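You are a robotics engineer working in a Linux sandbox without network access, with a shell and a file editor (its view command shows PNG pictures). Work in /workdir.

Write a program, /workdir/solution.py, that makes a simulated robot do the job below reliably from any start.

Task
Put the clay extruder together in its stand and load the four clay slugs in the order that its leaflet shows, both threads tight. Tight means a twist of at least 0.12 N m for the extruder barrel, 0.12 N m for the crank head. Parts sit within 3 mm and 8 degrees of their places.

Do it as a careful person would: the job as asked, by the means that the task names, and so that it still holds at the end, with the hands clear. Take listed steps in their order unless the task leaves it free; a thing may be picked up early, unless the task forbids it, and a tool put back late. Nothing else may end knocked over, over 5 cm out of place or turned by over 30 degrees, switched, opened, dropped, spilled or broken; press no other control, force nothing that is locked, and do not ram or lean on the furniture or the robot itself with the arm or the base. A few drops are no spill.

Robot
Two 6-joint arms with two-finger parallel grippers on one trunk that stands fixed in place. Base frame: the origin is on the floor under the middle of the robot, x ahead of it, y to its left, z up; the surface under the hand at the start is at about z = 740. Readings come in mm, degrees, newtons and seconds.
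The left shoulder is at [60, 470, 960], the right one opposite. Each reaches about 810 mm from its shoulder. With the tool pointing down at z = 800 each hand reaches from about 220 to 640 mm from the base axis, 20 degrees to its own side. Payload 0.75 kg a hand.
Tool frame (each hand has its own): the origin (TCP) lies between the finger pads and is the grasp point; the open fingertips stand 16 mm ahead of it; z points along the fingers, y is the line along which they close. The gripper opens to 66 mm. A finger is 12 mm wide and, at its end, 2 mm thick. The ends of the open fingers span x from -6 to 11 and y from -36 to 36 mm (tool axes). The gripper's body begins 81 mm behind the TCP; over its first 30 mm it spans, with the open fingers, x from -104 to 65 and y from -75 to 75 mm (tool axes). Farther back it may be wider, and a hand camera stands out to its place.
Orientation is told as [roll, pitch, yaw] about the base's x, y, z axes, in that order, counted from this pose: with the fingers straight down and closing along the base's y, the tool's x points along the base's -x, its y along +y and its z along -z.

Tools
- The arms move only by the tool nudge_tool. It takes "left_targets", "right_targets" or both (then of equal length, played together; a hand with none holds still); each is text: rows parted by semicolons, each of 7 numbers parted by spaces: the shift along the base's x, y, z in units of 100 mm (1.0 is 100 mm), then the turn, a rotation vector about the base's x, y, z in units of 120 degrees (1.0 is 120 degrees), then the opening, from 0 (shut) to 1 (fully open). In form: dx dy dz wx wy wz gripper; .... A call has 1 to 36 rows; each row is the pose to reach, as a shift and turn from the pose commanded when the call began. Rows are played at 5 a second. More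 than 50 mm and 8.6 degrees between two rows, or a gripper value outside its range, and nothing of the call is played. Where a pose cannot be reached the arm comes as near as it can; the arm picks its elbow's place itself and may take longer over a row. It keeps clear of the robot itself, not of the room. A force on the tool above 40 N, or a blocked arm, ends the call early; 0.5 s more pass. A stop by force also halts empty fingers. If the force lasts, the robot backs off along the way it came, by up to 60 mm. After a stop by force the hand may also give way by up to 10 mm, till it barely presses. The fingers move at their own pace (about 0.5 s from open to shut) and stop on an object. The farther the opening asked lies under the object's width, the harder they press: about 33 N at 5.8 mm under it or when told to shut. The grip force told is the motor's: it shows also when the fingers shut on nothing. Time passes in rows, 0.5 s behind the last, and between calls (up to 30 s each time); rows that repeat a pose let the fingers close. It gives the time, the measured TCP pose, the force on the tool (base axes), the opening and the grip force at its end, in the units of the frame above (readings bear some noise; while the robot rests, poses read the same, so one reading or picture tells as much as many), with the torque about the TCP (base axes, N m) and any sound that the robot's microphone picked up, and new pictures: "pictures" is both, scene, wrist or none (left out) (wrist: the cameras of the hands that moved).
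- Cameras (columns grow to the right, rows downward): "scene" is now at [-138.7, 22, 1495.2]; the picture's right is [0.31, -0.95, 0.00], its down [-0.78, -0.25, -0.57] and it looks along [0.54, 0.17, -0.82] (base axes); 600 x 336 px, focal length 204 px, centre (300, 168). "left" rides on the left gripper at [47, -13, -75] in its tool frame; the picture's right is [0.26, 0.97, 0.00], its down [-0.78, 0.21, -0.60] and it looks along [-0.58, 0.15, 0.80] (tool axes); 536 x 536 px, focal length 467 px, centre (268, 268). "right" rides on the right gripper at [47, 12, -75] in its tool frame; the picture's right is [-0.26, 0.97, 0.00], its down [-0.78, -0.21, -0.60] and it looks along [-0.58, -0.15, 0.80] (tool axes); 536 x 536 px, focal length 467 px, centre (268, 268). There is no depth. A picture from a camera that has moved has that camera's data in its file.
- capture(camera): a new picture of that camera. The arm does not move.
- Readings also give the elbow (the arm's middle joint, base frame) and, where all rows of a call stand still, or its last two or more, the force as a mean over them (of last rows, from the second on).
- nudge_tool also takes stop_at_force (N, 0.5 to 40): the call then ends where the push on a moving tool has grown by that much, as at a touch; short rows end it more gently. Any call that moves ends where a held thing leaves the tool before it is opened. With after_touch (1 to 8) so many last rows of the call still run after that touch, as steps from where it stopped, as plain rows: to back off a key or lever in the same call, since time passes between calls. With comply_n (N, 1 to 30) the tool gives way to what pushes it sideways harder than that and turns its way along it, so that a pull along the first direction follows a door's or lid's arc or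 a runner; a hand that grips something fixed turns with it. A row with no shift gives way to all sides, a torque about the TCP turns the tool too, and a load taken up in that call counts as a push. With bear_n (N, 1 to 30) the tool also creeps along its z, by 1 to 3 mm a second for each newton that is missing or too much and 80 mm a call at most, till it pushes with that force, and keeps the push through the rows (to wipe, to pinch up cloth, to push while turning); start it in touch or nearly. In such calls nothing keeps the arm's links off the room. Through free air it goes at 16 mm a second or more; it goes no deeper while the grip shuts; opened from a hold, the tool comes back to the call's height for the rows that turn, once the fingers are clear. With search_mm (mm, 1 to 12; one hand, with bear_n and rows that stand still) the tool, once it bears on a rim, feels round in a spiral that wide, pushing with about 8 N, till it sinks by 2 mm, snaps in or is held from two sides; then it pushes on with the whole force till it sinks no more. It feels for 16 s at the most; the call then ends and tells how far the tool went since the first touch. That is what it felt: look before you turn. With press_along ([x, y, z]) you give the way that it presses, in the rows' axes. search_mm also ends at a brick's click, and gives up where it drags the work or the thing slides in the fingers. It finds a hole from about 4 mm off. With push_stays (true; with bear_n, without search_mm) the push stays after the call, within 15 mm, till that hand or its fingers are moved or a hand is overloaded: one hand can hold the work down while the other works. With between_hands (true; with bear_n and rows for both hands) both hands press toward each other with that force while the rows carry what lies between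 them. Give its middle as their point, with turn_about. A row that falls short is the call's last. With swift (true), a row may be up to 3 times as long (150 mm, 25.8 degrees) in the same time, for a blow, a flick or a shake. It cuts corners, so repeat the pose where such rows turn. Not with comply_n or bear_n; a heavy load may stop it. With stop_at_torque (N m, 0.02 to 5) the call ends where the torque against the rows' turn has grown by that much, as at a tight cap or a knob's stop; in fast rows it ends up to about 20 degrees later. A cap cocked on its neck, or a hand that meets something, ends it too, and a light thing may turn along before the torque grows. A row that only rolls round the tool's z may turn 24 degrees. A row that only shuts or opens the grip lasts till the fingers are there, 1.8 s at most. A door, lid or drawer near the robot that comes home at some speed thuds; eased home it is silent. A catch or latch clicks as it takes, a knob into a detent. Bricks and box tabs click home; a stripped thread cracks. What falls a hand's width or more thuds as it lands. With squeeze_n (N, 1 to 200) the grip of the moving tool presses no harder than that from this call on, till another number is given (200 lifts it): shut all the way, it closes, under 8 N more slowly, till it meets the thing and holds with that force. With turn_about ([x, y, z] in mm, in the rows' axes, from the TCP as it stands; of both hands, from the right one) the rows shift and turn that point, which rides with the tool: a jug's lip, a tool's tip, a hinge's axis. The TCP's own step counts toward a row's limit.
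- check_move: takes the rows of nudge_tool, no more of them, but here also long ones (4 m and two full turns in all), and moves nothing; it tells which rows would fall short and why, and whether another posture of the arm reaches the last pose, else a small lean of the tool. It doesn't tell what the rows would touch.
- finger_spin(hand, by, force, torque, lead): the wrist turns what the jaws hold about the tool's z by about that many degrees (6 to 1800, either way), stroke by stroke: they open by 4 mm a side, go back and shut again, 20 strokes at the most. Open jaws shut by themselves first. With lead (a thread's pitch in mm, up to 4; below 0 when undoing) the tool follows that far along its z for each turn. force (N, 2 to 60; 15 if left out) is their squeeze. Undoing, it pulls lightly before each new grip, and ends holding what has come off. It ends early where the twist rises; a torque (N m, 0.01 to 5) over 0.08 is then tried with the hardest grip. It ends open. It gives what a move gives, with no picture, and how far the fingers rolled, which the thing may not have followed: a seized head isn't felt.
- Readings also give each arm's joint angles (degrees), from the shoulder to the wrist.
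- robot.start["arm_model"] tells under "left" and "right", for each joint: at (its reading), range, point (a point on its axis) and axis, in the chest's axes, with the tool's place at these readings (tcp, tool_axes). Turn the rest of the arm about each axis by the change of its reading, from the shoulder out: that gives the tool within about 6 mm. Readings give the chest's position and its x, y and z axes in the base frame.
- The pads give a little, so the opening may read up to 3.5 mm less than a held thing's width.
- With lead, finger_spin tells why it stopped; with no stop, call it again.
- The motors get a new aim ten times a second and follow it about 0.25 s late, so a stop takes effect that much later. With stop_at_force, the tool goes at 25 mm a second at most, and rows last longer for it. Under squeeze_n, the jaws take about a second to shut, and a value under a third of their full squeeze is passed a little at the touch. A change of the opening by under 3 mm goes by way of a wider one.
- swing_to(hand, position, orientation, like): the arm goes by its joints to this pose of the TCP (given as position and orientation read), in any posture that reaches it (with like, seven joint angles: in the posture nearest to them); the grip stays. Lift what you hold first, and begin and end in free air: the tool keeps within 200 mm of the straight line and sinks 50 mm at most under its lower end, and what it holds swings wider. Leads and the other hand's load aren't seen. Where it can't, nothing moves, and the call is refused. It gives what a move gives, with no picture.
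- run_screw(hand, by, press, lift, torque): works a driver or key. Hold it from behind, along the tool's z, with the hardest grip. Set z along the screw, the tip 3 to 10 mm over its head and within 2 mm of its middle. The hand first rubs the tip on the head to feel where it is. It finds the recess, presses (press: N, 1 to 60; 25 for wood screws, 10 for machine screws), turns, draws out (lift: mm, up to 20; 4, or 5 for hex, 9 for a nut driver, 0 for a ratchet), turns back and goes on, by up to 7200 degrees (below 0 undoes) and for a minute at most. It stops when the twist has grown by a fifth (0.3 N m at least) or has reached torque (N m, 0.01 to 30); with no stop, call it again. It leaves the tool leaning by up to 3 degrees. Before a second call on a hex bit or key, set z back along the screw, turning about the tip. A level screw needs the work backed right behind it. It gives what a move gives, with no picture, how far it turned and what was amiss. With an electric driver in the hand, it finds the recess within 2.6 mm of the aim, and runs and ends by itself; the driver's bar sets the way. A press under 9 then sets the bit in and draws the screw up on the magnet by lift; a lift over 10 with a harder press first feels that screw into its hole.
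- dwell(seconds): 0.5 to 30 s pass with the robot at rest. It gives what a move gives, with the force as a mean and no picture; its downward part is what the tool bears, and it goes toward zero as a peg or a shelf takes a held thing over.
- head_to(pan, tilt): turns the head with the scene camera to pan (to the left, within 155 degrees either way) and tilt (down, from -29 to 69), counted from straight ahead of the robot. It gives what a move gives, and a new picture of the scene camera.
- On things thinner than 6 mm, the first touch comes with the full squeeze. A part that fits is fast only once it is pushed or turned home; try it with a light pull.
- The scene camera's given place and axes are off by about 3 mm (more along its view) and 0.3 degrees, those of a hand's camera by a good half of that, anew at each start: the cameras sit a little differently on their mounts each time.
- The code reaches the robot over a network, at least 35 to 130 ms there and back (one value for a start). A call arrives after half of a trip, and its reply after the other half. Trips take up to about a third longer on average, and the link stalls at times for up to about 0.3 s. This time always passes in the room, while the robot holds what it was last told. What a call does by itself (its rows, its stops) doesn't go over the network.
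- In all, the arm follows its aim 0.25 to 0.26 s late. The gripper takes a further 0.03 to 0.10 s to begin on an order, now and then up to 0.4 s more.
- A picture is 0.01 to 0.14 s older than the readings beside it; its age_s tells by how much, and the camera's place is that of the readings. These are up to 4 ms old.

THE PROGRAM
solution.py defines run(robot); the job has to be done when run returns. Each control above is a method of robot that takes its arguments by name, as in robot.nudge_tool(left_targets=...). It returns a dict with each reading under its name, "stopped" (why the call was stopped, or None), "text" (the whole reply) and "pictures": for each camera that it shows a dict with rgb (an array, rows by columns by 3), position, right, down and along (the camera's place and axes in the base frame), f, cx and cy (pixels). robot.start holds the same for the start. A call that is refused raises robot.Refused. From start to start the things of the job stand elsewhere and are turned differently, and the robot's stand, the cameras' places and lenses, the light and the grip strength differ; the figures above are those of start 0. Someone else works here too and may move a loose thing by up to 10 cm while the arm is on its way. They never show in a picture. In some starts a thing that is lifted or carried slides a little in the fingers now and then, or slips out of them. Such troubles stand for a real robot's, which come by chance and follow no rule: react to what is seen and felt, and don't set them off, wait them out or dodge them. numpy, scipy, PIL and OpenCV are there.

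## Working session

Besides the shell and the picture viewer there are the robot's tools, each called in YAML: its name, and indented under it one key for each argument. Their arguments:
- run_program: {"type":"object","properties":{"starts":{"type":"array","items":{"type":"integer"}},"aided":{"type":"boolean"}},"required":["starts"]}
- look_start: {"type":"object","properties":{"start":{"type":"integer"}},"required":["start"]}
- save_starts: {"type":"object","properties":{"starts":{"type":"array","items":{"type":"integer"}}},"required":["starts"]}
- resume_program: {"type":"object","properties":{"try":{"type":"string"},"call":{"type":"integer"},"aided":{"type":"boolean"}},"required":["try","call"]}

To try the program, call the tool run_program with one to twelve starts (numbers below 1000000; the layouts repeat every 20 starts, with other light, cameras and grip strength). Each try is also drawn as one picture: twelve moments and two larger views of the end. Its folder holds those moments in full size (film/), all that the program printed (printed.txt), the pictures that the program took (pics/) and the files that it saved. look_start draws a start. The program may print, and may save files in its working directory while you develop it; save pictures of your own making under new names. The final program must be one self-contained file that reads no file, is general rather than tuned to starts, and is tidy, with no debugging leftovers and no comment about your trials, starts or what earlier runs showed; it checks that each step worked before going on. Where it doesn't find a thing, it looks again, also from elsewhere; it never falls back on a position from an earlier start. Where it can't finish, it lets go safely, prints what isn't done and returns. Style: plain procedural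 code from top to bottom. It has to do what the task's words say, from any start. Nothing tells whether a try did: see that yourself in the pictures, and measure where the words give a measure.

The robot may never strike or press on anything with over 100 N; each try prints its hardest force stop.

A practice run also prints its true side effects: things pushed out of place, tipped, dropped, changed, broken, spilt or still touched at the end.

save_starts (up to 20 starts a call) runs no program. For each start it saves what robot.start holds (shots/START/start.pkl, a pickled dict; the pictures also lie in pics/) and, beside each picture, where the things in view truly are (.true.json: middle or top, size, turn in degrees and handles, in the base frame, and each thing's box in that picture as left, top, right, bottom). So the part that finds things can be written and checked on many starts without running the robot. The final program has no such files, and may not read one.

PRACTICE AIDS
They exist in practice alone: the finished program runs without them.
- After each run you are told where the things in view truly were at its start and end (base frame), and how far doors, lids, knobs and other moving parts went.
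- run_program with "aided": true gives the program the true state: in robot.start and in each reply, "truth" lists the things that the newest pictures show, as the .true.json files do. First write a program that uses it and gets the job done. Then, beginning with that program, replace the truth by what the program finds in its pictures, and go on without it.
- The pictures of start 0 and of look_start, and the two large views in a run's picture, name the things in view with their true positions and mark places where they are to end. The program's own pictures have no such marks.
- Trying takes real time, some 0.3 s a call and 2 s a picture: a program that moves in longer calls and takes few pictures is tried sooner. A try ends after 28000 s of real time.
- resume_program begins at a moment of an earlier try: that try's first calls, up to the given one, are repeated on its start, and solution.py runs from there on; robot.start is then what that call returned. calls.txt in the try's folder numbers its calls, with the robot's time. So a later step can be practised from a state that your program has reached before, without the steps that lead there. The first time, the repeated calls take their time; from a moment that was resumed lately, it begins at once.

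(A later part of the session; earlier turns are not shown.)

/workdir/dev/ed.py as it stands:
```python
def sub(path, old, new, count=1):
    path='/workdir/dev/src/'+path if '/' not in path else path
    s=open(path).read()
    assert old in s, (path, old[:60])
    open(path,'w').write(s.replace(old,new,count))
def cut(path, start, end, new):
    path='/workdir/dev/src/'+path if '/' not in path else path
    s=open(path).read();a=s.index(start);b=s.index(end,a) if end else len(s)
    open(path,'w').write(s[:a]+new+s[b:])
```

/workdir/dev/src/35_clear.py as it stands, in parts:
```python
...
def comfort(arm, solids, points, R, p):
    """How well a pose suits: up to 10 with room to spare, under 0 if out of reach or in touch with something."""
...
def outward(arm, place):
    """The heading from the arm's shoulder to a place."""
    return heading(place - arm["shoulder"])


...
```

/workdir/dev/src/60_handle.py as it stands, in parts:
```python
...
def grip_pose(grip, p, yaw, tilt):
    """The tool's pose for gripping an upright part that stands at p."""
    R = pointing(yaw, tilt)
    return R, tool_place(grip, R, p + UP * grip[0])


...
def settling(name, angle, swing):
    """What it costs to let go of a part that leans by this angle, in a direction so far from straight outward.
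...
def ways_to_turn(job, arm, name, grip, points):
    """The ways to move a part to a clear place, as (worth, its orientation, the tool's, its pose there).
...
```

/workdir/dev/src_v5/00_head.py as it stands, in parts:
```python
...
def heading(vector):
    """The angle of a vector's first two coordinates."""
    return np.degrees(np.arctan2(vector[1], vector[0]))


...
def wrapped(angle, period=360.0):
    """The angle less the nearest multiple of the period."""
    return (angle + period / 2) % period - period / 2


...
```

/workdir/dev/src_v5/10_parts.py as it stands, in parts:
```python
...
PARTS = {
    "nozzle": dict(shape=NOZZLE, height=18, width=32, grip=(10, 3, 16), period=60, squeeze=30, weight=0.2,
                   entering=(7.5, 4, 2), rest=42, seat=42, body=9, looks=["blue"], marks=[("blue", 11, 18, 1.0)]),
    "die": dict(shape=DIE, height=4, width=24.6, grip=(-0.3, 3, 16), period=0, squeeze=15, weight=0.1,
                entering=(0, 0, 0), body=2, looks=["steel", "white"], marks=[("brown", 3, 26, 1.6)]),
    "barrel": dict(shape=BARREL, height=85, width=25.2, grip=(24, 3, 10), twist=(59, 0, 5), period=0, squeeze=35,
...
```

```bash
cd /workdir && wc -l dev/src/*.py && cat dev/src/60_handle.py
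```

```text
   99 dev/src/00_head.py
   66 dev/src/10_parts.py
  143 dev/src/20_fit.py
  145 dev/src/25_spot.py
  216 dev/src/30_arm.py
  114 dev/src/35_clear.py
  137 dev/src/40_see.py
  234 dev/src/50_find.py
  332 dev/src/60_handle.py
  127 dev/src/65_check.py
  108 dev/src/70_screw.py
   91 dev/src/80_run.py
 1812 total


# ---------------------------------------------------------------- picking up and putting in

SOCKET_TOP = 50.75
TOUCHING = -1.5  # the least room, as `comfort` tells it, with which a grip is still tried
SHIFTS = np.vstack([np.zeros(3), 3 * np.eye(3), -3 * np.eye(3)])


def assembly(job):
    """The stand with those parts in it that show from outside."""
    return joined([STAND] + [placed(PARTS[name]["shape"], *pose) for name, pose in job["seats"].items()])


def mouth(job):
    """The stand's uppermost part, with its origin in the mouth that takes the next one, and that mouth's height."""
    if not job["seats"]:
        return raised(STAND, -SOCKET_TOP), SOCKET_TOP
    name, (_, seat) = list(job["seats"].items())[-1]
    return raised(PARTS[name]["shape"], -PARTS[name]["height"]), seat[2] + PARTS[name]["height"]


def mouth_place(job):
    return job["stand"][1] + UP * mouth(job)[1]


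def tool_place(grip, R, p):
    """The tool's position for gripping, turned as R, at the point p."""
    return p - R @ [grip[1], 0, grip[2]]


def grip_pose(grip, p, yaw, tilt):
    """The tool's pose for gripping an upright part that stands at p."""
    R = pointing(yaw, tilt)
    return R, tool_place(grip, R, p + UP * grip[0])


def best_yaw(arm, grip, solids, points, R, p, tilt, period):
    """How well it suits to hold a part at this pose, and the best yaw for that."""
    middle = outward(arm, p)
    first = middle + wrapped(heading(R[:, 1]) - middle, period) if period else middle
    yaws = [yaw for yaw in first + np.arange(-12, 13) * (period or 10) if abs(yaw - middle) <= 120]
    return max((comfort(arm, solids, points, *grip_pose(grip, p, yaw, tilt)) - abs(yaw - middle) / 90, yaw)
               for yaw in yaws)


def entry_yaw(job, arm, name, solids, grip, tilt):
    """How well it suits to bring a part to the mouth with this grip and tilt, and the best yaw for that."""
    points, period = hand_points(PARTS[name]["width"] + 18), 60 * (name == "nozzle")
    return best_yaw(arm, grip, solids, points, job["stand"][0], mouth_place(job) + UP * 15, tilt, period)


def plan(job, name):
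    """Choose the arm and how to turn the tool for picking a part up, such that it can be put in as well."""
    part = PARTS[name]
    R, p = job["places"][name]
    round_part, round_stand = obstacles(job, p), obstacles(job, job["stand"][1])
    points = hand_points(part["width"] + 18)
    coming_in = np.vstack([points, points - [0, 0, 25]])
    best = dict(score=-np.inf)
    for tilt, arm in itertools.product(sorted(range(-16, 57, 4), key=abs), job["arms"]):
        if best["score"] > 10 - abs(tilt) / 8:
            break
        picking, yaw = best_yaw(arm, part["grip"], round_part, coming_in, R, p, tilt, part["period"])
        room = min(picking, entry_yaw(job, arm, name, round_stand, part["grip"], tilt)[0])
        if room - abs(tilt) / 8 > best["score"]:
            best = dict(score=room - abs(tilt) / 8, room=room, arm=arm, R=pointing(yaw, tilt))
    return best


def set_fingers(job, arm, opening, **options):
    move(job, arm, [arm["aim"]] * 2, opening, **options)


def rise(job, arm, height):
    """Lift the tool straight up."""
    pose = tool_pose(arm)
    glide(job, arm, *lifted(arm, pose, pose[1][2] + height))


def over(arm, name, grip, R, p):
    """The pose from which the open fingers come down round a part, to the pose R, p."""
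    return lifted(arm, (R, p - R[:, 2] * (PARTS[name]["height"] - grip[0] - grip[2] + 32)))


def close_in(job, arm, name, R, p, level=1.3):
    """Bring the open fingers down round a part, to within `level` of this pose's height."""
    arm["asked"] = min(PARTS[name]["width"] + 18, FULL_OPENING)
    steer(job, arm, *lifted(arm, (R, p - R[:, 2] * 8)), 2.5, 4)
    steer(job, arm, R, p, 1.1, level)


def shut_on(job, arm, name, by_its_ends=False):
    """Shut the fingers on a part, and check that they hold something of its size."""
    set_fingers(job, arm, 0, squeeze_n=PARTS[name]["squeeze"])
    arm["width"] = PARTS[name]["height" if by_its_ends else "width"]
    if not holds(arm):
        raise Trouble(f"the fingers did not close on {called(name)}")


def measure_part(job, arm, name):
    """Fit a part anew from just above its place. A die that was lost may lie on its rest or beside it."""
    (R, p), view = job["places"][name], look(job, arm)
    if name in job["fallen"] and (lean(R) > 2 or at_stand(job, p)):
        fit = fit_fallen(view, name, [R], middle_of(name, R, p), 4, 25)
    else:
        levels = (0, -DIE_REST, DIE_REST) if name == "die" and name in job["fallen"] else (0,)
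        fit = max((fit_part(view, name, R, p + UP * level, 4, 25) for level in levels), key=merit)
    if fit["share"] < 0.55 or np.linalg.norm(fit["p"] - p) > 20:
        raise Trouble(f"{called(name)} is no longer where it was")
    job["places"][name] = fit["R"], fit["p"]
    return fit


def pick(job, arm, name, grip, R):
    """Grip a part with the tool turned as R, and lift it.

    On the stand, the fingertips keep above the mouth. Near the base, the part is drawn out from under its edge.
    """
    R_part, p_part = job["places"][name]
    travel(job, arm, *over(arm, name, grip, R, tool_place(grip, R, p_part + R_part[:, 2] * grip[0])), FULL_OPENING)
    fit = measure_part(job, arm, name)
    R = fit["R"] @ R_part.T @ R
    p = tool_place(grip, R, fit["p"] + fit["R"][:, 2] * grip[0])
    if at_stand(job, middle_of(name, fit["R"], fit["p"])):
        tips = box([-2, -PARTS[name]["width"] / 2, 16], [8, PARTS[name]["width"] / 2, 16])
        p[2] = max(p[2], mouth_place(job)[2] + 2 - (tips @ R[2]).min())
        close_in(job, arm, name, R, p)
    elif name == "die" and name in job["fallen"]:
        close_in(job, arm, name, R, p + UP * 5)
        press_down(job, arm, R, p - UP * 3, 0.5)
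    else:
        close_in(job, arm, name, R, p)
    shut_on(job, arm, name, abs(R[:, 1] @ fit["R"][:, 2]) > 0.7)
    R, p = tool_pose(arm)
    off_base = np.array([np.clip(SHADE_EDGE - p[0], 0, 15), 0, 0])
    off_middle = R[:, 1] @ (middle_of(name, fit["R"], fit["p"]) - p)
    arm["load"] = dict(name=name, R=R.T @ fit["R"], p=R.T @ (fit["p"] - p) - [0, off_middle, 0],
                       origin=(fit["R"], fit["p"] + off_base))
    del job["places"][name]
    glide(job, arm, *lifted(arm, (R, p + off_base), p[2] + 25))


def holding_pose(arm, R, p):
    """The tool's pose that holds its load at p, upright in the frame R, with the pads closing along that frame's y."""
    load = arm["load"]
    up = load["R"][:, 2]
    sideways = np.array([0, 1, 0]) - up * up[1]
    sideways /= np.linalg.norm(sideways)
    R_tool = R @ np.array([np.cross(sideways, up), sideways, up])
    return R_tool, p - R_tool @ load["p"]


def measure_mouth(job, view):
    """The pose of the stand's uppermost mouth as this picture shows it."""
    top, height = mouth(job)
    R, p = job["stand"][0], job["stand"][1] + UP * height
    shape = raised(assembly(job), -height)
    whole = best_fit(view, shape, [(R, p + shift) for shift in SHIFTS], [3, 3, 3, 1, 1, 1.5], 16)
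    fit = fit_shape(view, dict(top, planes=shape["planes"]), whole["R"], whole["p"], [0.7, 0.7, 0.7, 0.7, 0.7, 1.5])
    if fit["share"] < 0.45 or fit["count"] < 20:
        raise Trouble("the extruder doesn't show as it should")
    return whole["R"], fit["p"]


def hover(job, arm, yaw):
    """Bring the load over the mouth, as little to one side as lets the camera see it, and measure both."""
    entry = mouth_place(job)
    rim = entry + loop(15, 0)
    choices = []
    for x, y in itertools.product(range(-30, 31, 5), repeat=2):
        R, p = holding_pose(arm, turn(UP * yaw), entry + turn(UP * yaw) @ [x, y, 16])
        seen = visible(arm["view"], project(arm["view"], (rim - p) @ R)).mean()
        choices.append((min(seen, 0.85) - np.hypot(x, y) / 70 + min(slack(arm, R, p) - 3, 0) / 10, R, p))
    _, R, p = max(choices, key=lambda choice: choice[0])
    travel(job, arm, *lifted(arm, (R, p)))
    return measure_mouth(job, look(job, arm))


def let_go(job, arm, height, back=0.0):
    """Stop pressing, open the fingers, and draw the hand so far back along them and then up by this height."""
    arm["load"] = None
    glide(job, arm, *tool_pose(arm))
    set_fingers(job, arm, FULL_OPENING)
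    if back:
        R, p = tool_pose(arm)
        glide(job, arm, *lifted(arm, (R, p - R[:, 2] * back)))
    rise(job, arm, height)


def above_grip(name, grip="grip"):
    """How far the open hand has to rise to come clear of a part."""
    return PARTS[name]["height"] - PARTS[name][grip][0] + 25


def fingertip_room(arm):
    """How far the load may go into the mouth before the fingertips meet the rim. With the crank they pass outside."""
    load = arm["load"]
    if load["name"] == "crank":
        return np.inf
    return min((np.array([x, 0, 16]) - load["p"]) @ load["R"][:, 2] for x in (-3, 9))


def line_up(job, arm, name):
    """Hold the load just over the mouth, turned to fit. Gives its frame and the mouth's place."""
    up, foot = arm["load"]["R"][:, 2], arm["load"]["p"]
    tilt = heading([-up[2], -up[0]])
    suits, yaw = entry_yaw(job, arm, name, obstacles(job, job["stand"][1]), (0, foot[0], foot[2]), tilt)
    if suits < -5:
        raise Trouble(f"{called(name)} has swung in the fingers, too far to be put in")
    R_mouth, entry = hover(job, arm, yaw)
    R = R_mouth @ turn(UP * (yaw - heading(R_mouth[:, 0])))
    if name == "nozzle":
        held = R_mouth.T @ holding_pose(arm, R, entry)[0] @ arm["load"]["R"]
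        R = R @ turn(-UP * wrapped(heading(held[:, 0]), 60))
    steer(job, arm, *holding_pose(arm, R, entry + R[:, 2] * 11), 2, 3)
    look(job, arm)
    steer(job, arm, *holding_pose(arm, R, entry + R[:, 2] * max(3.5, 1.5 - fingertip_room(arm))), 0.6, 1.5)
    return R, entry


def lower(job, arm, name, R, entry):
    """Lower the load into the mouth as far as the fingertips allow (the die not at all). Tells if it went in."""
    wanted, enough, hardest = PARTS[name]["entering"]
    if not wanted:
        return True
    depth = min(wanted, fingertip_room(arm) - 1)
    return press_down(job, arm, *holding_pose(arm, R, entry - R[:, 2] * depth), hardest) < max(depth - enough, 1.5)


def note_put_in(job, arm):
    """Note that the load is now in the stand."""
    name = arm["load"]["name"]
    if "rest" in PARTS[name]:
        turned = heading((job["stand"][0].T @ tool_pose(arm)[0] @ arm["load"]["R"])[:, 0])
        job["seats"][name] = turn(UP * turned * (name == "crank")), UP * PARTS[name]["rest"]
    job["put_in"].append(name)


def put_in(job, arm, name):
    """Set the load into the mouth and let go of it. A loose part slides down the rest of the way."""
    look(job, arm)
    for _ in range(3):
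        if lower(job, arm, name, *line_up(job, arm, name)):
            break
        rise(job, arm, 20)
    else:
        raise Trouble(f"{called(name)} did not go in")
    note_put_in(job, arm)
    let_go(job, arm, above_grip(name))


def set_down(job, arm, R_part, place):
    """Set the load down on a place, turned as R_part, and let go of it."""
    load = arm["load"]
    R = R_part @ load["R"].T
    middle = R @ middle_of(load["name"], load["R"], load["p"])
    p = place - [middle[0], middle[1], (load_points(load) @ R[2]).min()]
    rise(job, arm, 25)
    travel(job, arm, *lifted(arm, (R, p + UP * 15)))
    press_down(job, arm, R, p - UP * 3, 0.0)
    job["places"][load["name"]] = R_part, R @ load["p"] + p
    let_go(job, arm, above_grip(load["name"]), 25)


# ---------------------------------------------------------------- standing a fallen part up

def clear_place(job, arm, solids):
    """A place on the table that has room round it and lies well within the arm's reach."""
    places = job["stand"][1] + [(x, y, 0) for x in range(-120, 101, 20) for y in range(-260, 261, 20)]
    return max(places, key=lambda place: min(clearance(solids, place + loop(5, 5, 4)), 70)
               - abs(np.linalg.norm((place - arm["shoulder"])[:2]) - 450) / 8)


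def settling(name, angle, swing):
    """What it costs to let go of a part that leans by this angle, in a direction so far from straight outward.

    The cost is least if it surely drops on its foot. Lying, it is stood up most easily if it points away from the arm.
    """
    quarters = round(abs(angle) / 90)
    tipping = heading([PARTS[name]["height"], PARTS[name]["width"]])
    off = abs(wrapped(angle, 90))
    if off >= (90 - tipping if quarters == 1 else tipping) / 2:
        return np.inf
    return 10 * quarters + off / 15 - 3 * np.sin(np.radians(angle)) * np.cos(np.radians(swing))


def ways_to_turn(job, arm, name, grip, points):
    """The ways to move a part to a clear place, as (worth, its orientation, the tool's, its pose there).

    Gripped by its sides, it can be tipped up. Gripped by its ends, it can only be laid down more handily.
    """
    part, R_part, solids = PARTS[name], job["places"][name][0], obstacles(job)
    place = clear_place(job, arm, solids)
    middle = outward(arm, place)
    settings = [(comfort(arm, solids, points, *grip_pose(grip, place, middle + swing, tilt)) - abs(swing) / 90, swing, tilt)
                for swing in range(-120, 121, 20) for tilt in range(-50, 81, 5)]
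    crosswise = pointing(best_yaw(arm, grip, solids, points, turn(UP * middle), place, 0, 180)[1], 0)
    ends = [R_part] if "seat" in part else [R_part, R_part @ turn([180, 0, 0])]
    ways = []
    for tilt in range(-180, 180, 5):
        endings = [(room / 2 - settling(name, wrapped(tilt - last), swing) + np.cos(np.radians(last)), swing, last)
                   for room, swing, last in settings if room > 0]
        worth, swing, last = max(endings, default=(-np.inf, 0, 0))
        ways += [(worth, end, end @ pointing(yaw, tilt), pointing(middle + swing, last))
                 for end in ends for yaw in range(0, 360, 30 if part["period"] else 10)]
        ways += [(-15, R_part, R_part @ turn([side, 0, 0]) @ pointing(0, tilt), crosswise)
                 for side in (90, -90) if name not in TALL_PARTS]
    return [(worth - R[2, 2], end, R, (R_there @ R.T @ end, place)) for worth, end, R, R_there in ways
            if worth > -np.inf and R[2, 2] < -0.55 and abs(R[2, 1]) < 0.15]


def turn_over(job, name):
    """Pick a part up and set it on a clear place: upright, or else so that it can be stood up next time."""
    part, (R_part, foot) = PARTS[name], job["places"][name]
    grip, middle = (part["body"], 3, 16 if name == "die" else 12), middle_of(name, R_part, foot)
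    solids = obstacles(job, np.linspace(foot, foot + R_part[:, 2] * part["height"], 5))
    points = hand_points(part["width"] + 18)
    choices = []
    for arm in job["arms"]:
        for worth, end, R, goal in ways_to_turn(job, arm, name, grip, points):
            room = comfort(arm, solids, points, R, tool_place(grip, R, middle + UP * 5))
            if room > TOUCHING:
                choices.append((worth + room, arm, end, R, goal))
    if not choices:
        raise Trouble(f"{called(name)} lies where no hand can grip it")
    _, arm, end, R, goal = max(choices, key=lambda choice: choice[0])
    job["places"][name] = end, middle - end[:, 2] * grip[0]
    job["fallen"].add(name)
    pick(job, take_turn(job, arm), name, grip, R)
    arm["load"]["origin"] = goal
    set_down(job, arm, *goal)
```

```bash
cd /workdir && cat dev/src/80_run.py && cat dev/an67.py && cat dev/an66.py
```

```text
# ---------------------------------------------------------------- the job

def note_loss(job, arm):
    """Note that the load has left the fingers. Over the mouth it may have dropped in, which the step's check shows."""
    name = arm["load"]["name"]
    R, p = tool_pose(arm)
    place = np.append((R @ arm["load"]["p"] + p)[:2], TABLE)
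    job["fallen"].add(name)
    if at_stand(job, place):
        note_put_in(job, arm)
    else:
        job["places"][name] = np.eye(3), place
    arm["load"] = None


def recover(job):
    """Put back what a hand still holds, and bring the hands up into free air. Shut fingers may be in a bore."""
    for arm in job["arms"]:
        with contextlib.suppress(Trouble):
            if arm["load"] and holds(arm):
                set_down(job, arm, *arm["load"]["origin"])
        if arm["load"]:
            note_loss(job, arm)
        with contextlib.suppress(Trouble):
            if arm["opening"] < 2:
                rise(job, arm, 30)
            if arm["asked"] < FULL_OPENING or arm["read"][1][2] < LOWEST_LOOK:
                let_go(job, arm, 70)


def find_and_plan(job, name):
    """Find a part and plan how to take it. One that has fallen over or is hemmed in is first set on a clear place."""
    for _ in range(5):
        look_for(job, name)
        choice = lean(job["places"][name][0]) < 12 and plan(job, name)
        if choice and choice["room"] > TOUCHING:
            return choice
        turn_over(job, name)
    raise Trouble(f"{called(name)} cannot be set up for gripping")


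def fetch(job, name):
    """Find a part, pick it up and put it into the stand."""
    choice = find_and_plan(job, name)
    arm = take_turn(job, choice["arm"])
    pick(job, arm, name, PARTS[name]["grip"], choice["R"])
    put_in(job, arm, name)


def add_part(job, name):
    """Do the leaflet's step for one part and check it; try again where something goes wrong."""
    for _ in range(6):
        try:
            if name not in job["put_in"]:
                fetch(job, name)
            if name == "nozzle":
                check_nozzle(job, job["working"])
            elif "twist" in PARTS[name]:
                screw(job, name)
            else:
                check_inside(job, job["working"], name)
            return
        except Trouble as trouble:
            print(f"Trouble with {called(name)}: {trouble}")
            recover(job)
    raise Trouble(f"{called(name)} could not be put in its place")


def run(robot):
    """Do the leaflet's steps in their order, then take both hands clear."""
    job = dict(robot=robot, arms=[new_arm(robot.start, side) for side in ("left", "right")], working=None,
               stand=None, clutter=[], places={}, put_in=[], seats={}, fallen=set())
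    to_do = ["nozzle", "die", "barrel", "slugs", "piston", "crank"]
    try:
        for arm in job["arms"]:
            take_over(job, arm)
        survey(job)
        calibrate(job)
        to_do[3:4] = job["order"]
        while to_do:
            add_part(job, to_do[0])
            del to_do[0]
        print("The extruder is put together and loaded, and both threads are tight.")
    except (Trouble, robot.Refused) as trouble:
        print(f"Stopped, because {trouble}. Not done: {', '.join(map(called, to_do))}.")
        recover(job)
    for arm in job["arms"]:
        with contextlib.suppress(Trouble):
            park(job, arm)
import sys,glob,pickle,cv2,time,re,os,numpy as np
np.set_printoptions(precision=1,suppress=True,linewidth=200)
for f in sorted(glob.glob('dev/src/*.py')): exec(open(f).read())
def show(job,name):
    part,(R_part,foot)=PARTS[name],job['places'][name];t=time.time()
    grip, middle = (part["body"], 3, 16 if name == "die" else 12), middle_of(name, R_part, foot)
    solids = obstacles(job, np.linspace(foot, foot + R_part[:, 2] * part["height"], 5));points = hand_points(part["width"] + 18);ch=[]
    for arm in job['arms']:
        for worth, end, R, goal in ways_to_turn(job, arm, name, grip, points):
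            room = comfort(arm, solids, points, R, tool_place(grip, R, middle + UP * 5))
            if room>TOUCHING: ch.append((worth+room,'%s room %.1f yaw %d tilt %d endlean %d endhd %d'%(arm['side'],room,wrapped(heading(R[:,1])-90-outward(arm,foot)),round(180-lean(R)),lean(goal[0]),wrapped(heading(goal[0][:,2])-outward(arm,goal[1]))),goal))
    b=max(ch,key=lambda c:c[0],default=None);print('    turn',b and b[:2],'%.1fs'%(time.time()-t));return b
for d,n in (('323',209),('326',372),('336',188),('336',431),('336',451),('336',472),('336',493),('326',452),('326',454)):
    D=pickle.load(open('runs/045_start%s/drops/%04d.pkl'%(d,n),'rb'));job,name,fit=D['job'],D['name'],D['fit']
    if not fit:
        v=D['view'];v['smooth']=cv2.GaussianBlur(v['rgb'].astype(np.float32),(0,0),0.6);fit=recognise(job,v,name)
    job['places'][name]=fit['R'],fit['p'];print(d,name,fit['p'],'share %.2f lean %.0f'%(fit['share'],lean(fit['R'])))
    if lean(fit['R'])<12: c=plan(job,name);print('    plan',c['arm']['side'],'room %.1f tilt %.0f'%(c['room'],180-lean(c['R'])))
    b=show(job,name)
    if b and lean(b[2][0])>45:
        R=turn(UP*heading(b[2][0][:,2]))@turn([0,100,0]);job['places'][name]=R,b[2][1]+UP*17-R[:,2]*9;show(job,name)
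import sys,glob,pickle,cv2,numpy as np
np.set_printoptions(precision=1,suppress=True,linewidth=200)
for f in sorted(glob.glob('dev/src/*.py')): exec(open(f).read())
D=pickle.load(open('runs/045_start336/drops/0451.pkl','rb'));job=D['job'];job['places']={};job['clutter']=[c for c in job['clutter'] if len(c[0])<30]
for arm in job['arms']:
  for name,tip,roll,hz in (('crank',100,0,17),('crank',73,90,17),('barrel',92,0,15),('nozzle',90,0,16),('pink',90,0,9)):
    part=PARTS[name];place=clear_place(job,arm,obstacles(job));out=[]
    for hd in range(0,360,30):
        R_part=turn(UP*(outward(arm,place)+hd))@turn([0,tip,0])@turn(UP*roll);foot=place+UP*hz-R_part[:,2]*part['body']
        job['places']={name:(R_part,foot)}
        grip, middle = (part["body"], 3, 12), middle_of(name, R_part, foot)
        solids = obstacles(job, np.linspace(foot, foot + R_part[:, 2] * part["height"], 5));points = hand_points(part["width"] + 18)
        b=(-9,0)
        for worth, end, R, goal in ways_to_turn(job, arm, name, grip, points):
            if lean(goal[0])>45: continue
            room = comfort(arm, solids, points, R, tool_place(grip, R, middle + UP * 5))
            if room>0: b=max(b,(worth+room,room))
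        out.append('%5.1f'%b[0] if b[0]>-9 else '   - ');job['places']={}
    print(arm['side'],name,tip,place,' '.join(out))
  for name in ('crank',):
    part=PARTS[name];grip=(9,3,12);points = hand_points(part["width"] + 18);solids=obstacles(job)
    print([(t,*np.round(best_yaw(arm, grip, solids, points, np.eye(3), place, t, 0)-np.array([0,outward(arm,place)]))) for t in range(-50,81,10)])
```

```bash
cd /workdir && time python3 dev/an66.py && time python3 dev/an67.py
```

```text
left crank 100 [459.2 263.8 739.9]   5.6   8.8  11.3    -     -     -     -     -   13.7  11.5    -    9.4
left crank 73 [459.2 263.8 739.9]  16.1  16.1  16.3  15.9  15.9  14.8    -   12.5  16.1  15.8  16.4  16.1
left barrel 92 [459.2 263.8 739.9]  15.8  15.8  15.7  14.7  15.7  15.4    -   15.4  16.3  16.3  15.7  15.8
left nozzle 90 [459.2 263.8 739.9]  15.3  15.6  15.6  15.0  14.8  14.7   4.2  15.1  15.9  15.7  15.0  15.5
left pink 90 [459.2 263.8 739.9]  15.5  15.6  15.9  15.8  15.2  15.6  15.5  15.6  15.9  15.8  15.2  15.6
[(-50, np.float64(-2.0), np.float64(50.0)), (-40, np.float64(8.0), np.float64(-100.0)), (-30, np.float64(10.0), np.float64(30.0)), (-20, np.float64(10.0), np.float64(0.0)), (-10, np.float64(10.0), np.float64(0.0)), (0, np.float64(10.0), np.float64(0.0)), (10, np.float64(10.0), np.float64(0.0)), (20, np.float64(10.0), np.float64(40.0)), (30, np.float64(9.0), np.float64(50.0)), (40, np.float64(9.0), np.float64(50.0)), (50, np.float64(8.0), np.float64(60.0)), (60, np.float64(-4.0), np.float64(60.0)), (70, np.float64(-1.0), np.float64(-60.0)), (80, np.float64(-2.0), np.float64(90.0))]
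right crank 100 [ 399.2 -176.2  739.9]    -    9.5  10.7  15.3  13.5    -     -     -   14.7  15.3  12.6   8.4
right crank 73 [ 399.2 -176.2  739.9]  16.2  16.2  16.4  16.4  16.4  13.1    -   13.1  16.4  16.5  16.4  16.2
right barrel 92 [ 399.2 -176.2  739.9]  15.7  15.8  16.1  16.1  16.1   8.3    -    8.3  16.1  16.1  16.1  15.8
right nozzle 90 [ 399.2 -176.2  739.9]  15.7  15.8  16.0  16.0  16.0  12.7   3.7  12.7  16.0  16.0  16.0  15.8
right pink 90 [ 399.2 -176.2  739.9]  15.0  15.8  16.0  16.0  16.0  15.8  15.0  15.8  16.0  16.0  16.0  15.8
[(-50, np.float64(-2.0), np.float64(50.0)), (-40, np.float64(8.0), np.float64(60.0)), (-30, np.float64(10.0), np.float64(30.0)), (-20, np.float64(10.0), np.float64(0.0)), (-10, np.float64(10.0), np.float64(0.0)), (0, np.float64(10.0), np.float64(0.0)), (10, np.float64(10.0), np.float64(0.0)), (20, np.float64(10.0), np.float64(40.0)), (30, np.float64(9.0), np.float64(50.0)), (40, np.float64(9.0), np.float64(50.0)), (50, np.float64(8.0), np.float64(60.0)), (60, np.float64(-4.0), np.float64(-60.0)), (70, np.float64(-1.0), np.float64(60.0)), (80, np.float64(-2.0), np.float64(-90.0))]
323 white [540.6 -45.5 740.1] share 0.79 lean 0
    plan right room -0.9 tilt 16
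    turn (np.float64(6.853620330314543), 'right room -0.1 yaw 18 tilt 15 endlean 0 endhd -129') 1.2s
326 piston [472.4 -48.5 740.8] share 0.92 lean 0
    plan right room 3.3 tilt 24
    turn (np.float64(11.302674708399774), 'right room 4.3 yaw -135 tilt 5 endlean 0 endhd 43') 1.3s
336 purple [619.8   9.5 739.1] share 0.94 lean 0
    plan left room -0.8 tilt 44
    turn (np.float64(4.957866198918721), 'left room -0.4 yaw -10 tilt 50 endlean 10 endhd 80') 1.0s
336 crank [568.2 138.1 761.3] share 0.73 lean 100
    turn (np.float64(1.5083187033542353), 'left room 2.3 yaw -41 tilt 10 endlean 99 endhd 0') 0.6s
    turn (np.float64(9.99238939618349), 'left room 10.0 yaw 0 tilt 5 endlean 90 endhd 0') 0.7s
336 crank [467.5 261.2 758.8] share 0.80 lean 99
    turn (np.float64(7.824416533945264), 'left room 10.0 yaw -1 tilt 6 endlean 90 endhd -60') 0.6s
    turn (np.float64(9.99238939618349), 'left room 10.0 yaw -60 tilt 5 endlean 90 endhd 0') 0.7s
336 crank [545.5 321.6 759.6] share 0.84 lean 99
    turn (np.float64(7.827085687158771), 'left room 10.0 yaw 0 tilt 4 endlean 90 endhd -59') 0.6s
    turn (np.float64(12.898212375359279), 'left room 8.4 yaw -61 tilt 40 endlean 10 endhd 100') 0.7s
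336 crank [426.9 239.9 759.2] share 0.82 lean 99
    turn (np.float64(7.8259880945368785), 'left room 10.0 yaw 0 tilt 5 endlean 90 endhd -60') 0.6s
    turn (np.float64(12.47003018685645), 'left room 7.9 yaw -60 tilt 40 endlean 10 endhd 100') 0.8s
326 crank [479.9 140.1 753.9] share 0.84 lean 74
    turn (np.float64(7.1348875287870195), 'left room 1.8 yaw 45 tilt 14 endlean 9 endhd 60') 0.7s
326 crank [480.  140.2 753.9] share 0.89 lean 74
    turn (np.float64(7.156407585585586), 'left room 1.9 yaw 45 tilt 14 endlean 10 endhd 60') 0.6s
real	0m33.555s
user	0m33.625s
sys	0m0.054s

real	0m18.460s
user	0m27.963s
sys	0m0.239s
```

```bash
cd /workdir/dev && cat > p57.py <<'EOF'
from ed import *
cut('60_handle.py','def settling(name, angle, swing):','def ways_to_turn(','''def settling(name, angle, swing):
    """What it costs to let go of a part that leans by this angle, in a direction so far from straight outward.

    The cost is least if it surely drops on its foot. Lying, it is stood up most easily if it points to one side.
    """
    quarters = round(abs(angle) / 90)
    tipping = heading([PARTS[name]["height"], PARTS[name]["width"]])
    off = abs(wrapped(angle, 90))
    if off >= (90 - tipping if quarters == 1 else tipping) / 2:
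        return np.inf
    aside = abs(swing) if angle > 0 else 180 - abs(swing)
    return quarters * (10 + abs(aside - 70) / 20) + off / 15


''')
sub('60_handle.py','''    settings = [(comfort(arm, solids, points, *grip_pose(grip, place, middle + swing, tilt)) - abs(swing) / 90, swing, tilt)
                for swing in range(-120, 121, 20) for tilt in range(-50, 81, 5)]
''','''    settings = [(comfort(arm, solids, points, *grip_pose(grip, place, middle + swing, tilt)) - abs(swing) / 90,
                 swing, tilt) for swing in range(-120, 121, 20) for tilt in range(-50, 81, 5)]
''')
EOF
cat ed.py; python3 p57.py && cd .. && python3 dev/an67.py && cat dev/src/35_clear.py
```

```text
def sub(path, old, new, count=1):
    path='/workdir/dev/src/'+path if '/' not in path else path
    s=open(path).read()
    assert old in s, (path, old[:60])
    open(path,'w').write(s.replace(old,new,count))
def cut(path, start, end, new):
    path='/workdir/dev/src/'+path if '/' not in path else path
    s=open(path).read();a=s.index(start);b=s.index(end,a) if end else len(s)
    open(path,'w').write(s[:a]+new+s[b:])
323 white [540.6 -45.5 740.1] share 0.79 lean 0
    plan right room -0.9 tilt 16
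    turn (np.float64(6.853620330314543), 'right room -0.1 yaw 18 tilt 15 endlean 0 endhd -129') 1.1s
326 piston [472.4 -48.5 740.8] share 0.92 lean 0
    plan right room 3.3 tilt 24
    turn (np.float64(11.302674708399774), 'right room 4.3 yaw -135 tilt 5 endlean 0 endhd 43') 1.3s
336 purple [619.8   9.5 739.1] share 0.94 lean 0
    plan left room -0.8 tilt 44
    turn (np.float64(4.867405130097584), 'left room -0.4 yaw -10 tilt 50 endlean 10 endhd 80') 1.0s
336 crank [568.2 138.1 761.3] share 0.73 lean 100
    turn (np.float64(-1.6578863545753553), 'left room 2.3 yaw -41 tilt 10 endlean 89 endhd 59') 0.5s
    turn (np.float64(11.16996793342903), 'left room 6.4 yaw 60 tilt 40 endlean 10 endhd 80') 0.7s
336 crank [467.5 261.2 758.8] share 0.80 lean 99
    turn (np.float64(5.935527645056376), 'left room 10.0 yaw -1 tilt 6 endlean 90 endhd -80') 0.6s
    turn (np.float64(14.589235556780373), 'left room 9.9 yaw -81 tilt 40 endlean 10 endhd 100') 0.7s
336 crank [545.5 321.6 759.6] share 0.84 lean 99
    turn (np.float64(5.938196798269884), 'left room 10.0 yaw 0 tilt 4 endlean 90 endhd -79') 0.6s
    turn (np.float64(15.281617369528927), 'left room 10.0 yaw 98 tilt 55 endlean 10 endhd 100') 0.6s
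336 crank [426.9 239.9 759.2] share 0.82 lean 99
    turn (np.float64(5.937099205647989), 'left room 10.0 yaw 0 tilt 5 endlean 90 endhd -80') 0.5s
    turn (np.float64(14.91979705900465), 'left room 10.0 yaw 98 tilt 50 endlean 10 endhd 120') 0.6s
326 crank [479.9 140.1 753.9] share 0.84 lean 74
    turn (np.float64(6.8744152622866235), 'left room 1.8 yaw 45 tilt 14 endlean 9 endhd 60') 0.5s
326 crank [480.  140.2 753.9] share 0.89 lean 74
    turn (np.float64(6.89593531908519), 'left room 1.9 yaw 45 tilt 14 endlean 10 endhd 60') 0.6s


# ---------------------------------------------------------------- keeping clear

# A finger's cross-sections, as (z, x from, x to, y from, y to), with y counted from its pad.
FINGER = np.array([(16, -2, 8, 0, 1.75), (-24, -15.9, 15.9, 3.7, 19.5), (-60, -28.4, 23, 7, 35.5)])
# The boxes that hold the rest of the hand: its rail, its camera, the mount behind and the wrist.
HAND_PARTS = [((-35, -75, -111), (35, 75, -81)), ((35, -28, -150), (65, 28, -68)),
              ((-104, -28, -140), (-50, 28, -83)), ((-40, -40, -200), (40, 40, -120))]
SAG = 10.0


def fingers(opening):
    """The shape of both fingers, in the tool's frame."""
    corners = np.array([(x, y + opening / 2, row[0]) for row in FINGER for x in row[1:3] for y in row[3:]])
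    return make_shape([corners, corners * [1, -1, 1]])


def skin(low, high):
    """Points over the faces of a box, close enough together that no part fits between them."""
    points = np.array(list(itertools.product(*(np.linspace(a, b, int((b - a) / 20) + 2) for a, b in zip(low, high)))))
    return points[((points == low) | (points == high)).any(1)]


def hand_points(opening):
    """Points over the outside of the hand, in the tool's frame."""
    heights = np.arange(16, -70, -12)
    rows = np.transpose([np.interp(-heights, -FINGER[:, 0], column) for column in FINGER.T])
    edges = np.array([(x, y + opening / 2, row[0]) for row in rows for x in np.linspace(*row[1:3], 3) for y in row[3:]])
    return np.vstack([edges, edges * [1, -1, 1]] + [skin(*corners) for corners in HAND_PARTS])


def load_points(load):
    """The corners of a held part, in the tool's frame."""
    return np.vstack(PARTS[load["name"]]["shape"]["solids"]) @ load["R"].T + load["p"]


def bulk(points, yaw):
    """The faces of an upright prism round these points, one of which looks this way."""
    normals = np.vstack([loop(1, 0, 12)[:-1] @ turn(UP * (yaw + 15)).T, UP, -UP])
    return np.c_[normals, -(points @ normals.T).max(0)]


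def obstacles(job, apart_from=None):
    """The faces of all solids that stand about, but for things at these places, and where each solid's faces begin."""
    things = [(solid, *job["stand"]) for solid in assembly(job)["solids"]] + job["clutter"]
    things += [(np.vstack(PARTS[name]["shape"]["solids"]), *pose) for name, pose in job["places"].items()]
    solids = [bulk(points @ R.T + p, heading(R[:, 0])) for points, R, p in things
              if apart_from is None or np.linalg.norm((p - apart_from)[..., :2], axis=-1).min() > 26]
    solids += placed(LEAFLET, *job["leaflet"])["planes"] + placed(NEIGHBOURS, np.eye(3), job["leaflet"][1])["planes"]
    solids += BASE["planes"]
    return np.vstack(solids), np.cumsum([0] + [len(planes) for planes in solids[:-1]])


def clearance(solids, points):
    """How far these points keep off the solids, at the least."""
    planes, firsts = solids
    return np.maximum.reduceat(points @ planes[:, :3].T + planes[:, 3], firsts, axis=1).min()


def comfort(arm, solids, points, R, p):
    """How well a pose suits: up to 10 with room to spare, under 0 if out of reach or in touch with something."""
    room = min(slack(arm, R, p), 10.0)
    if room < 0:
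        return room
    over_table = (points[points[:, 2] < -25] @ R[2]).min() + p[2] - TABLE
    return min(room, 0.7 * over_table, 0.7 * clearance(solids, points @ R.T + p))


def outward(arm, place):
    """The heading from the arm's shoulder to a place."""
    return heading(place - arm["shoulder"])


def lifted(arm, pose, z=0.0):
    """The pose raised to at least this height, and leaned as far as the arm's reach asks for."""
    R, p = pose[0], np.append(pose[1][:2], max(pose[1][2], z))
    axis = turn(UP * outward(arm, p))[:, 1]
    for angle in range(70):
        leaned = turn(-angle * axis) @ R
        if inverse(arm, leaned, p)[2] > 16:
            break
    return leaned, p


def travel(job, arm, R, p, opening=None):
    """Go to a pose, over whatever stands in the way."""
    start, goal = tool_pose(arm), (R, p)
    solids, points = obstacles(job), hand_points(FULL_OPENING)
    if arm["load"]:
        points = np.vstack([points, load_points(arm["load"])[::5]])
    ways = []
    for z in np.arange(min(start[1][2], goal[1][2]), TABLE + 330, 20):
        high_start, high_goal = lifted(arm, start, z), lifted(arm, goal, z)
        across = by_joints(arm, high_start, high_goal, 30.0 if arm["load"] else 40.0)
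        sweep = [(points @ S.T + q - UP * SAG, trunk_room(arm, S, q))
                 for S, q in by_joints(arm, high_start, high_goal, 20.0)]
        room = min(min(clearance(solids, swept), swept[:, 2].min() - TABLE, 5 * off_base) for swept, off_base in sweep)
        ways.append((room, straight(start, high_start, 20.0) + across + straight(high_goal, goal, 20.0)))
        if room > 20:
            break
    arm["trim"] = np.zeros(6)
    move(job, arm, commands(arm, max(ways, key=lambda way: way[0])[1]), opening)


def park(job, arm):
    """Take the hand to its own side, out of the head camera's view and the other arm's way."""
    goal = pointing(0, 0), np.array([330, arm["shoulder"][1], TABLE + 260])
    if np.linalg.norm(arm["read"][1] - goal[1]) < 60:
        return
    if job["stand"]:
        travel(job, arm, *goal)
    else:
        move(job, arm, commands(arm, by_joints(arm, arm["read"], goal, 40.0)))
```

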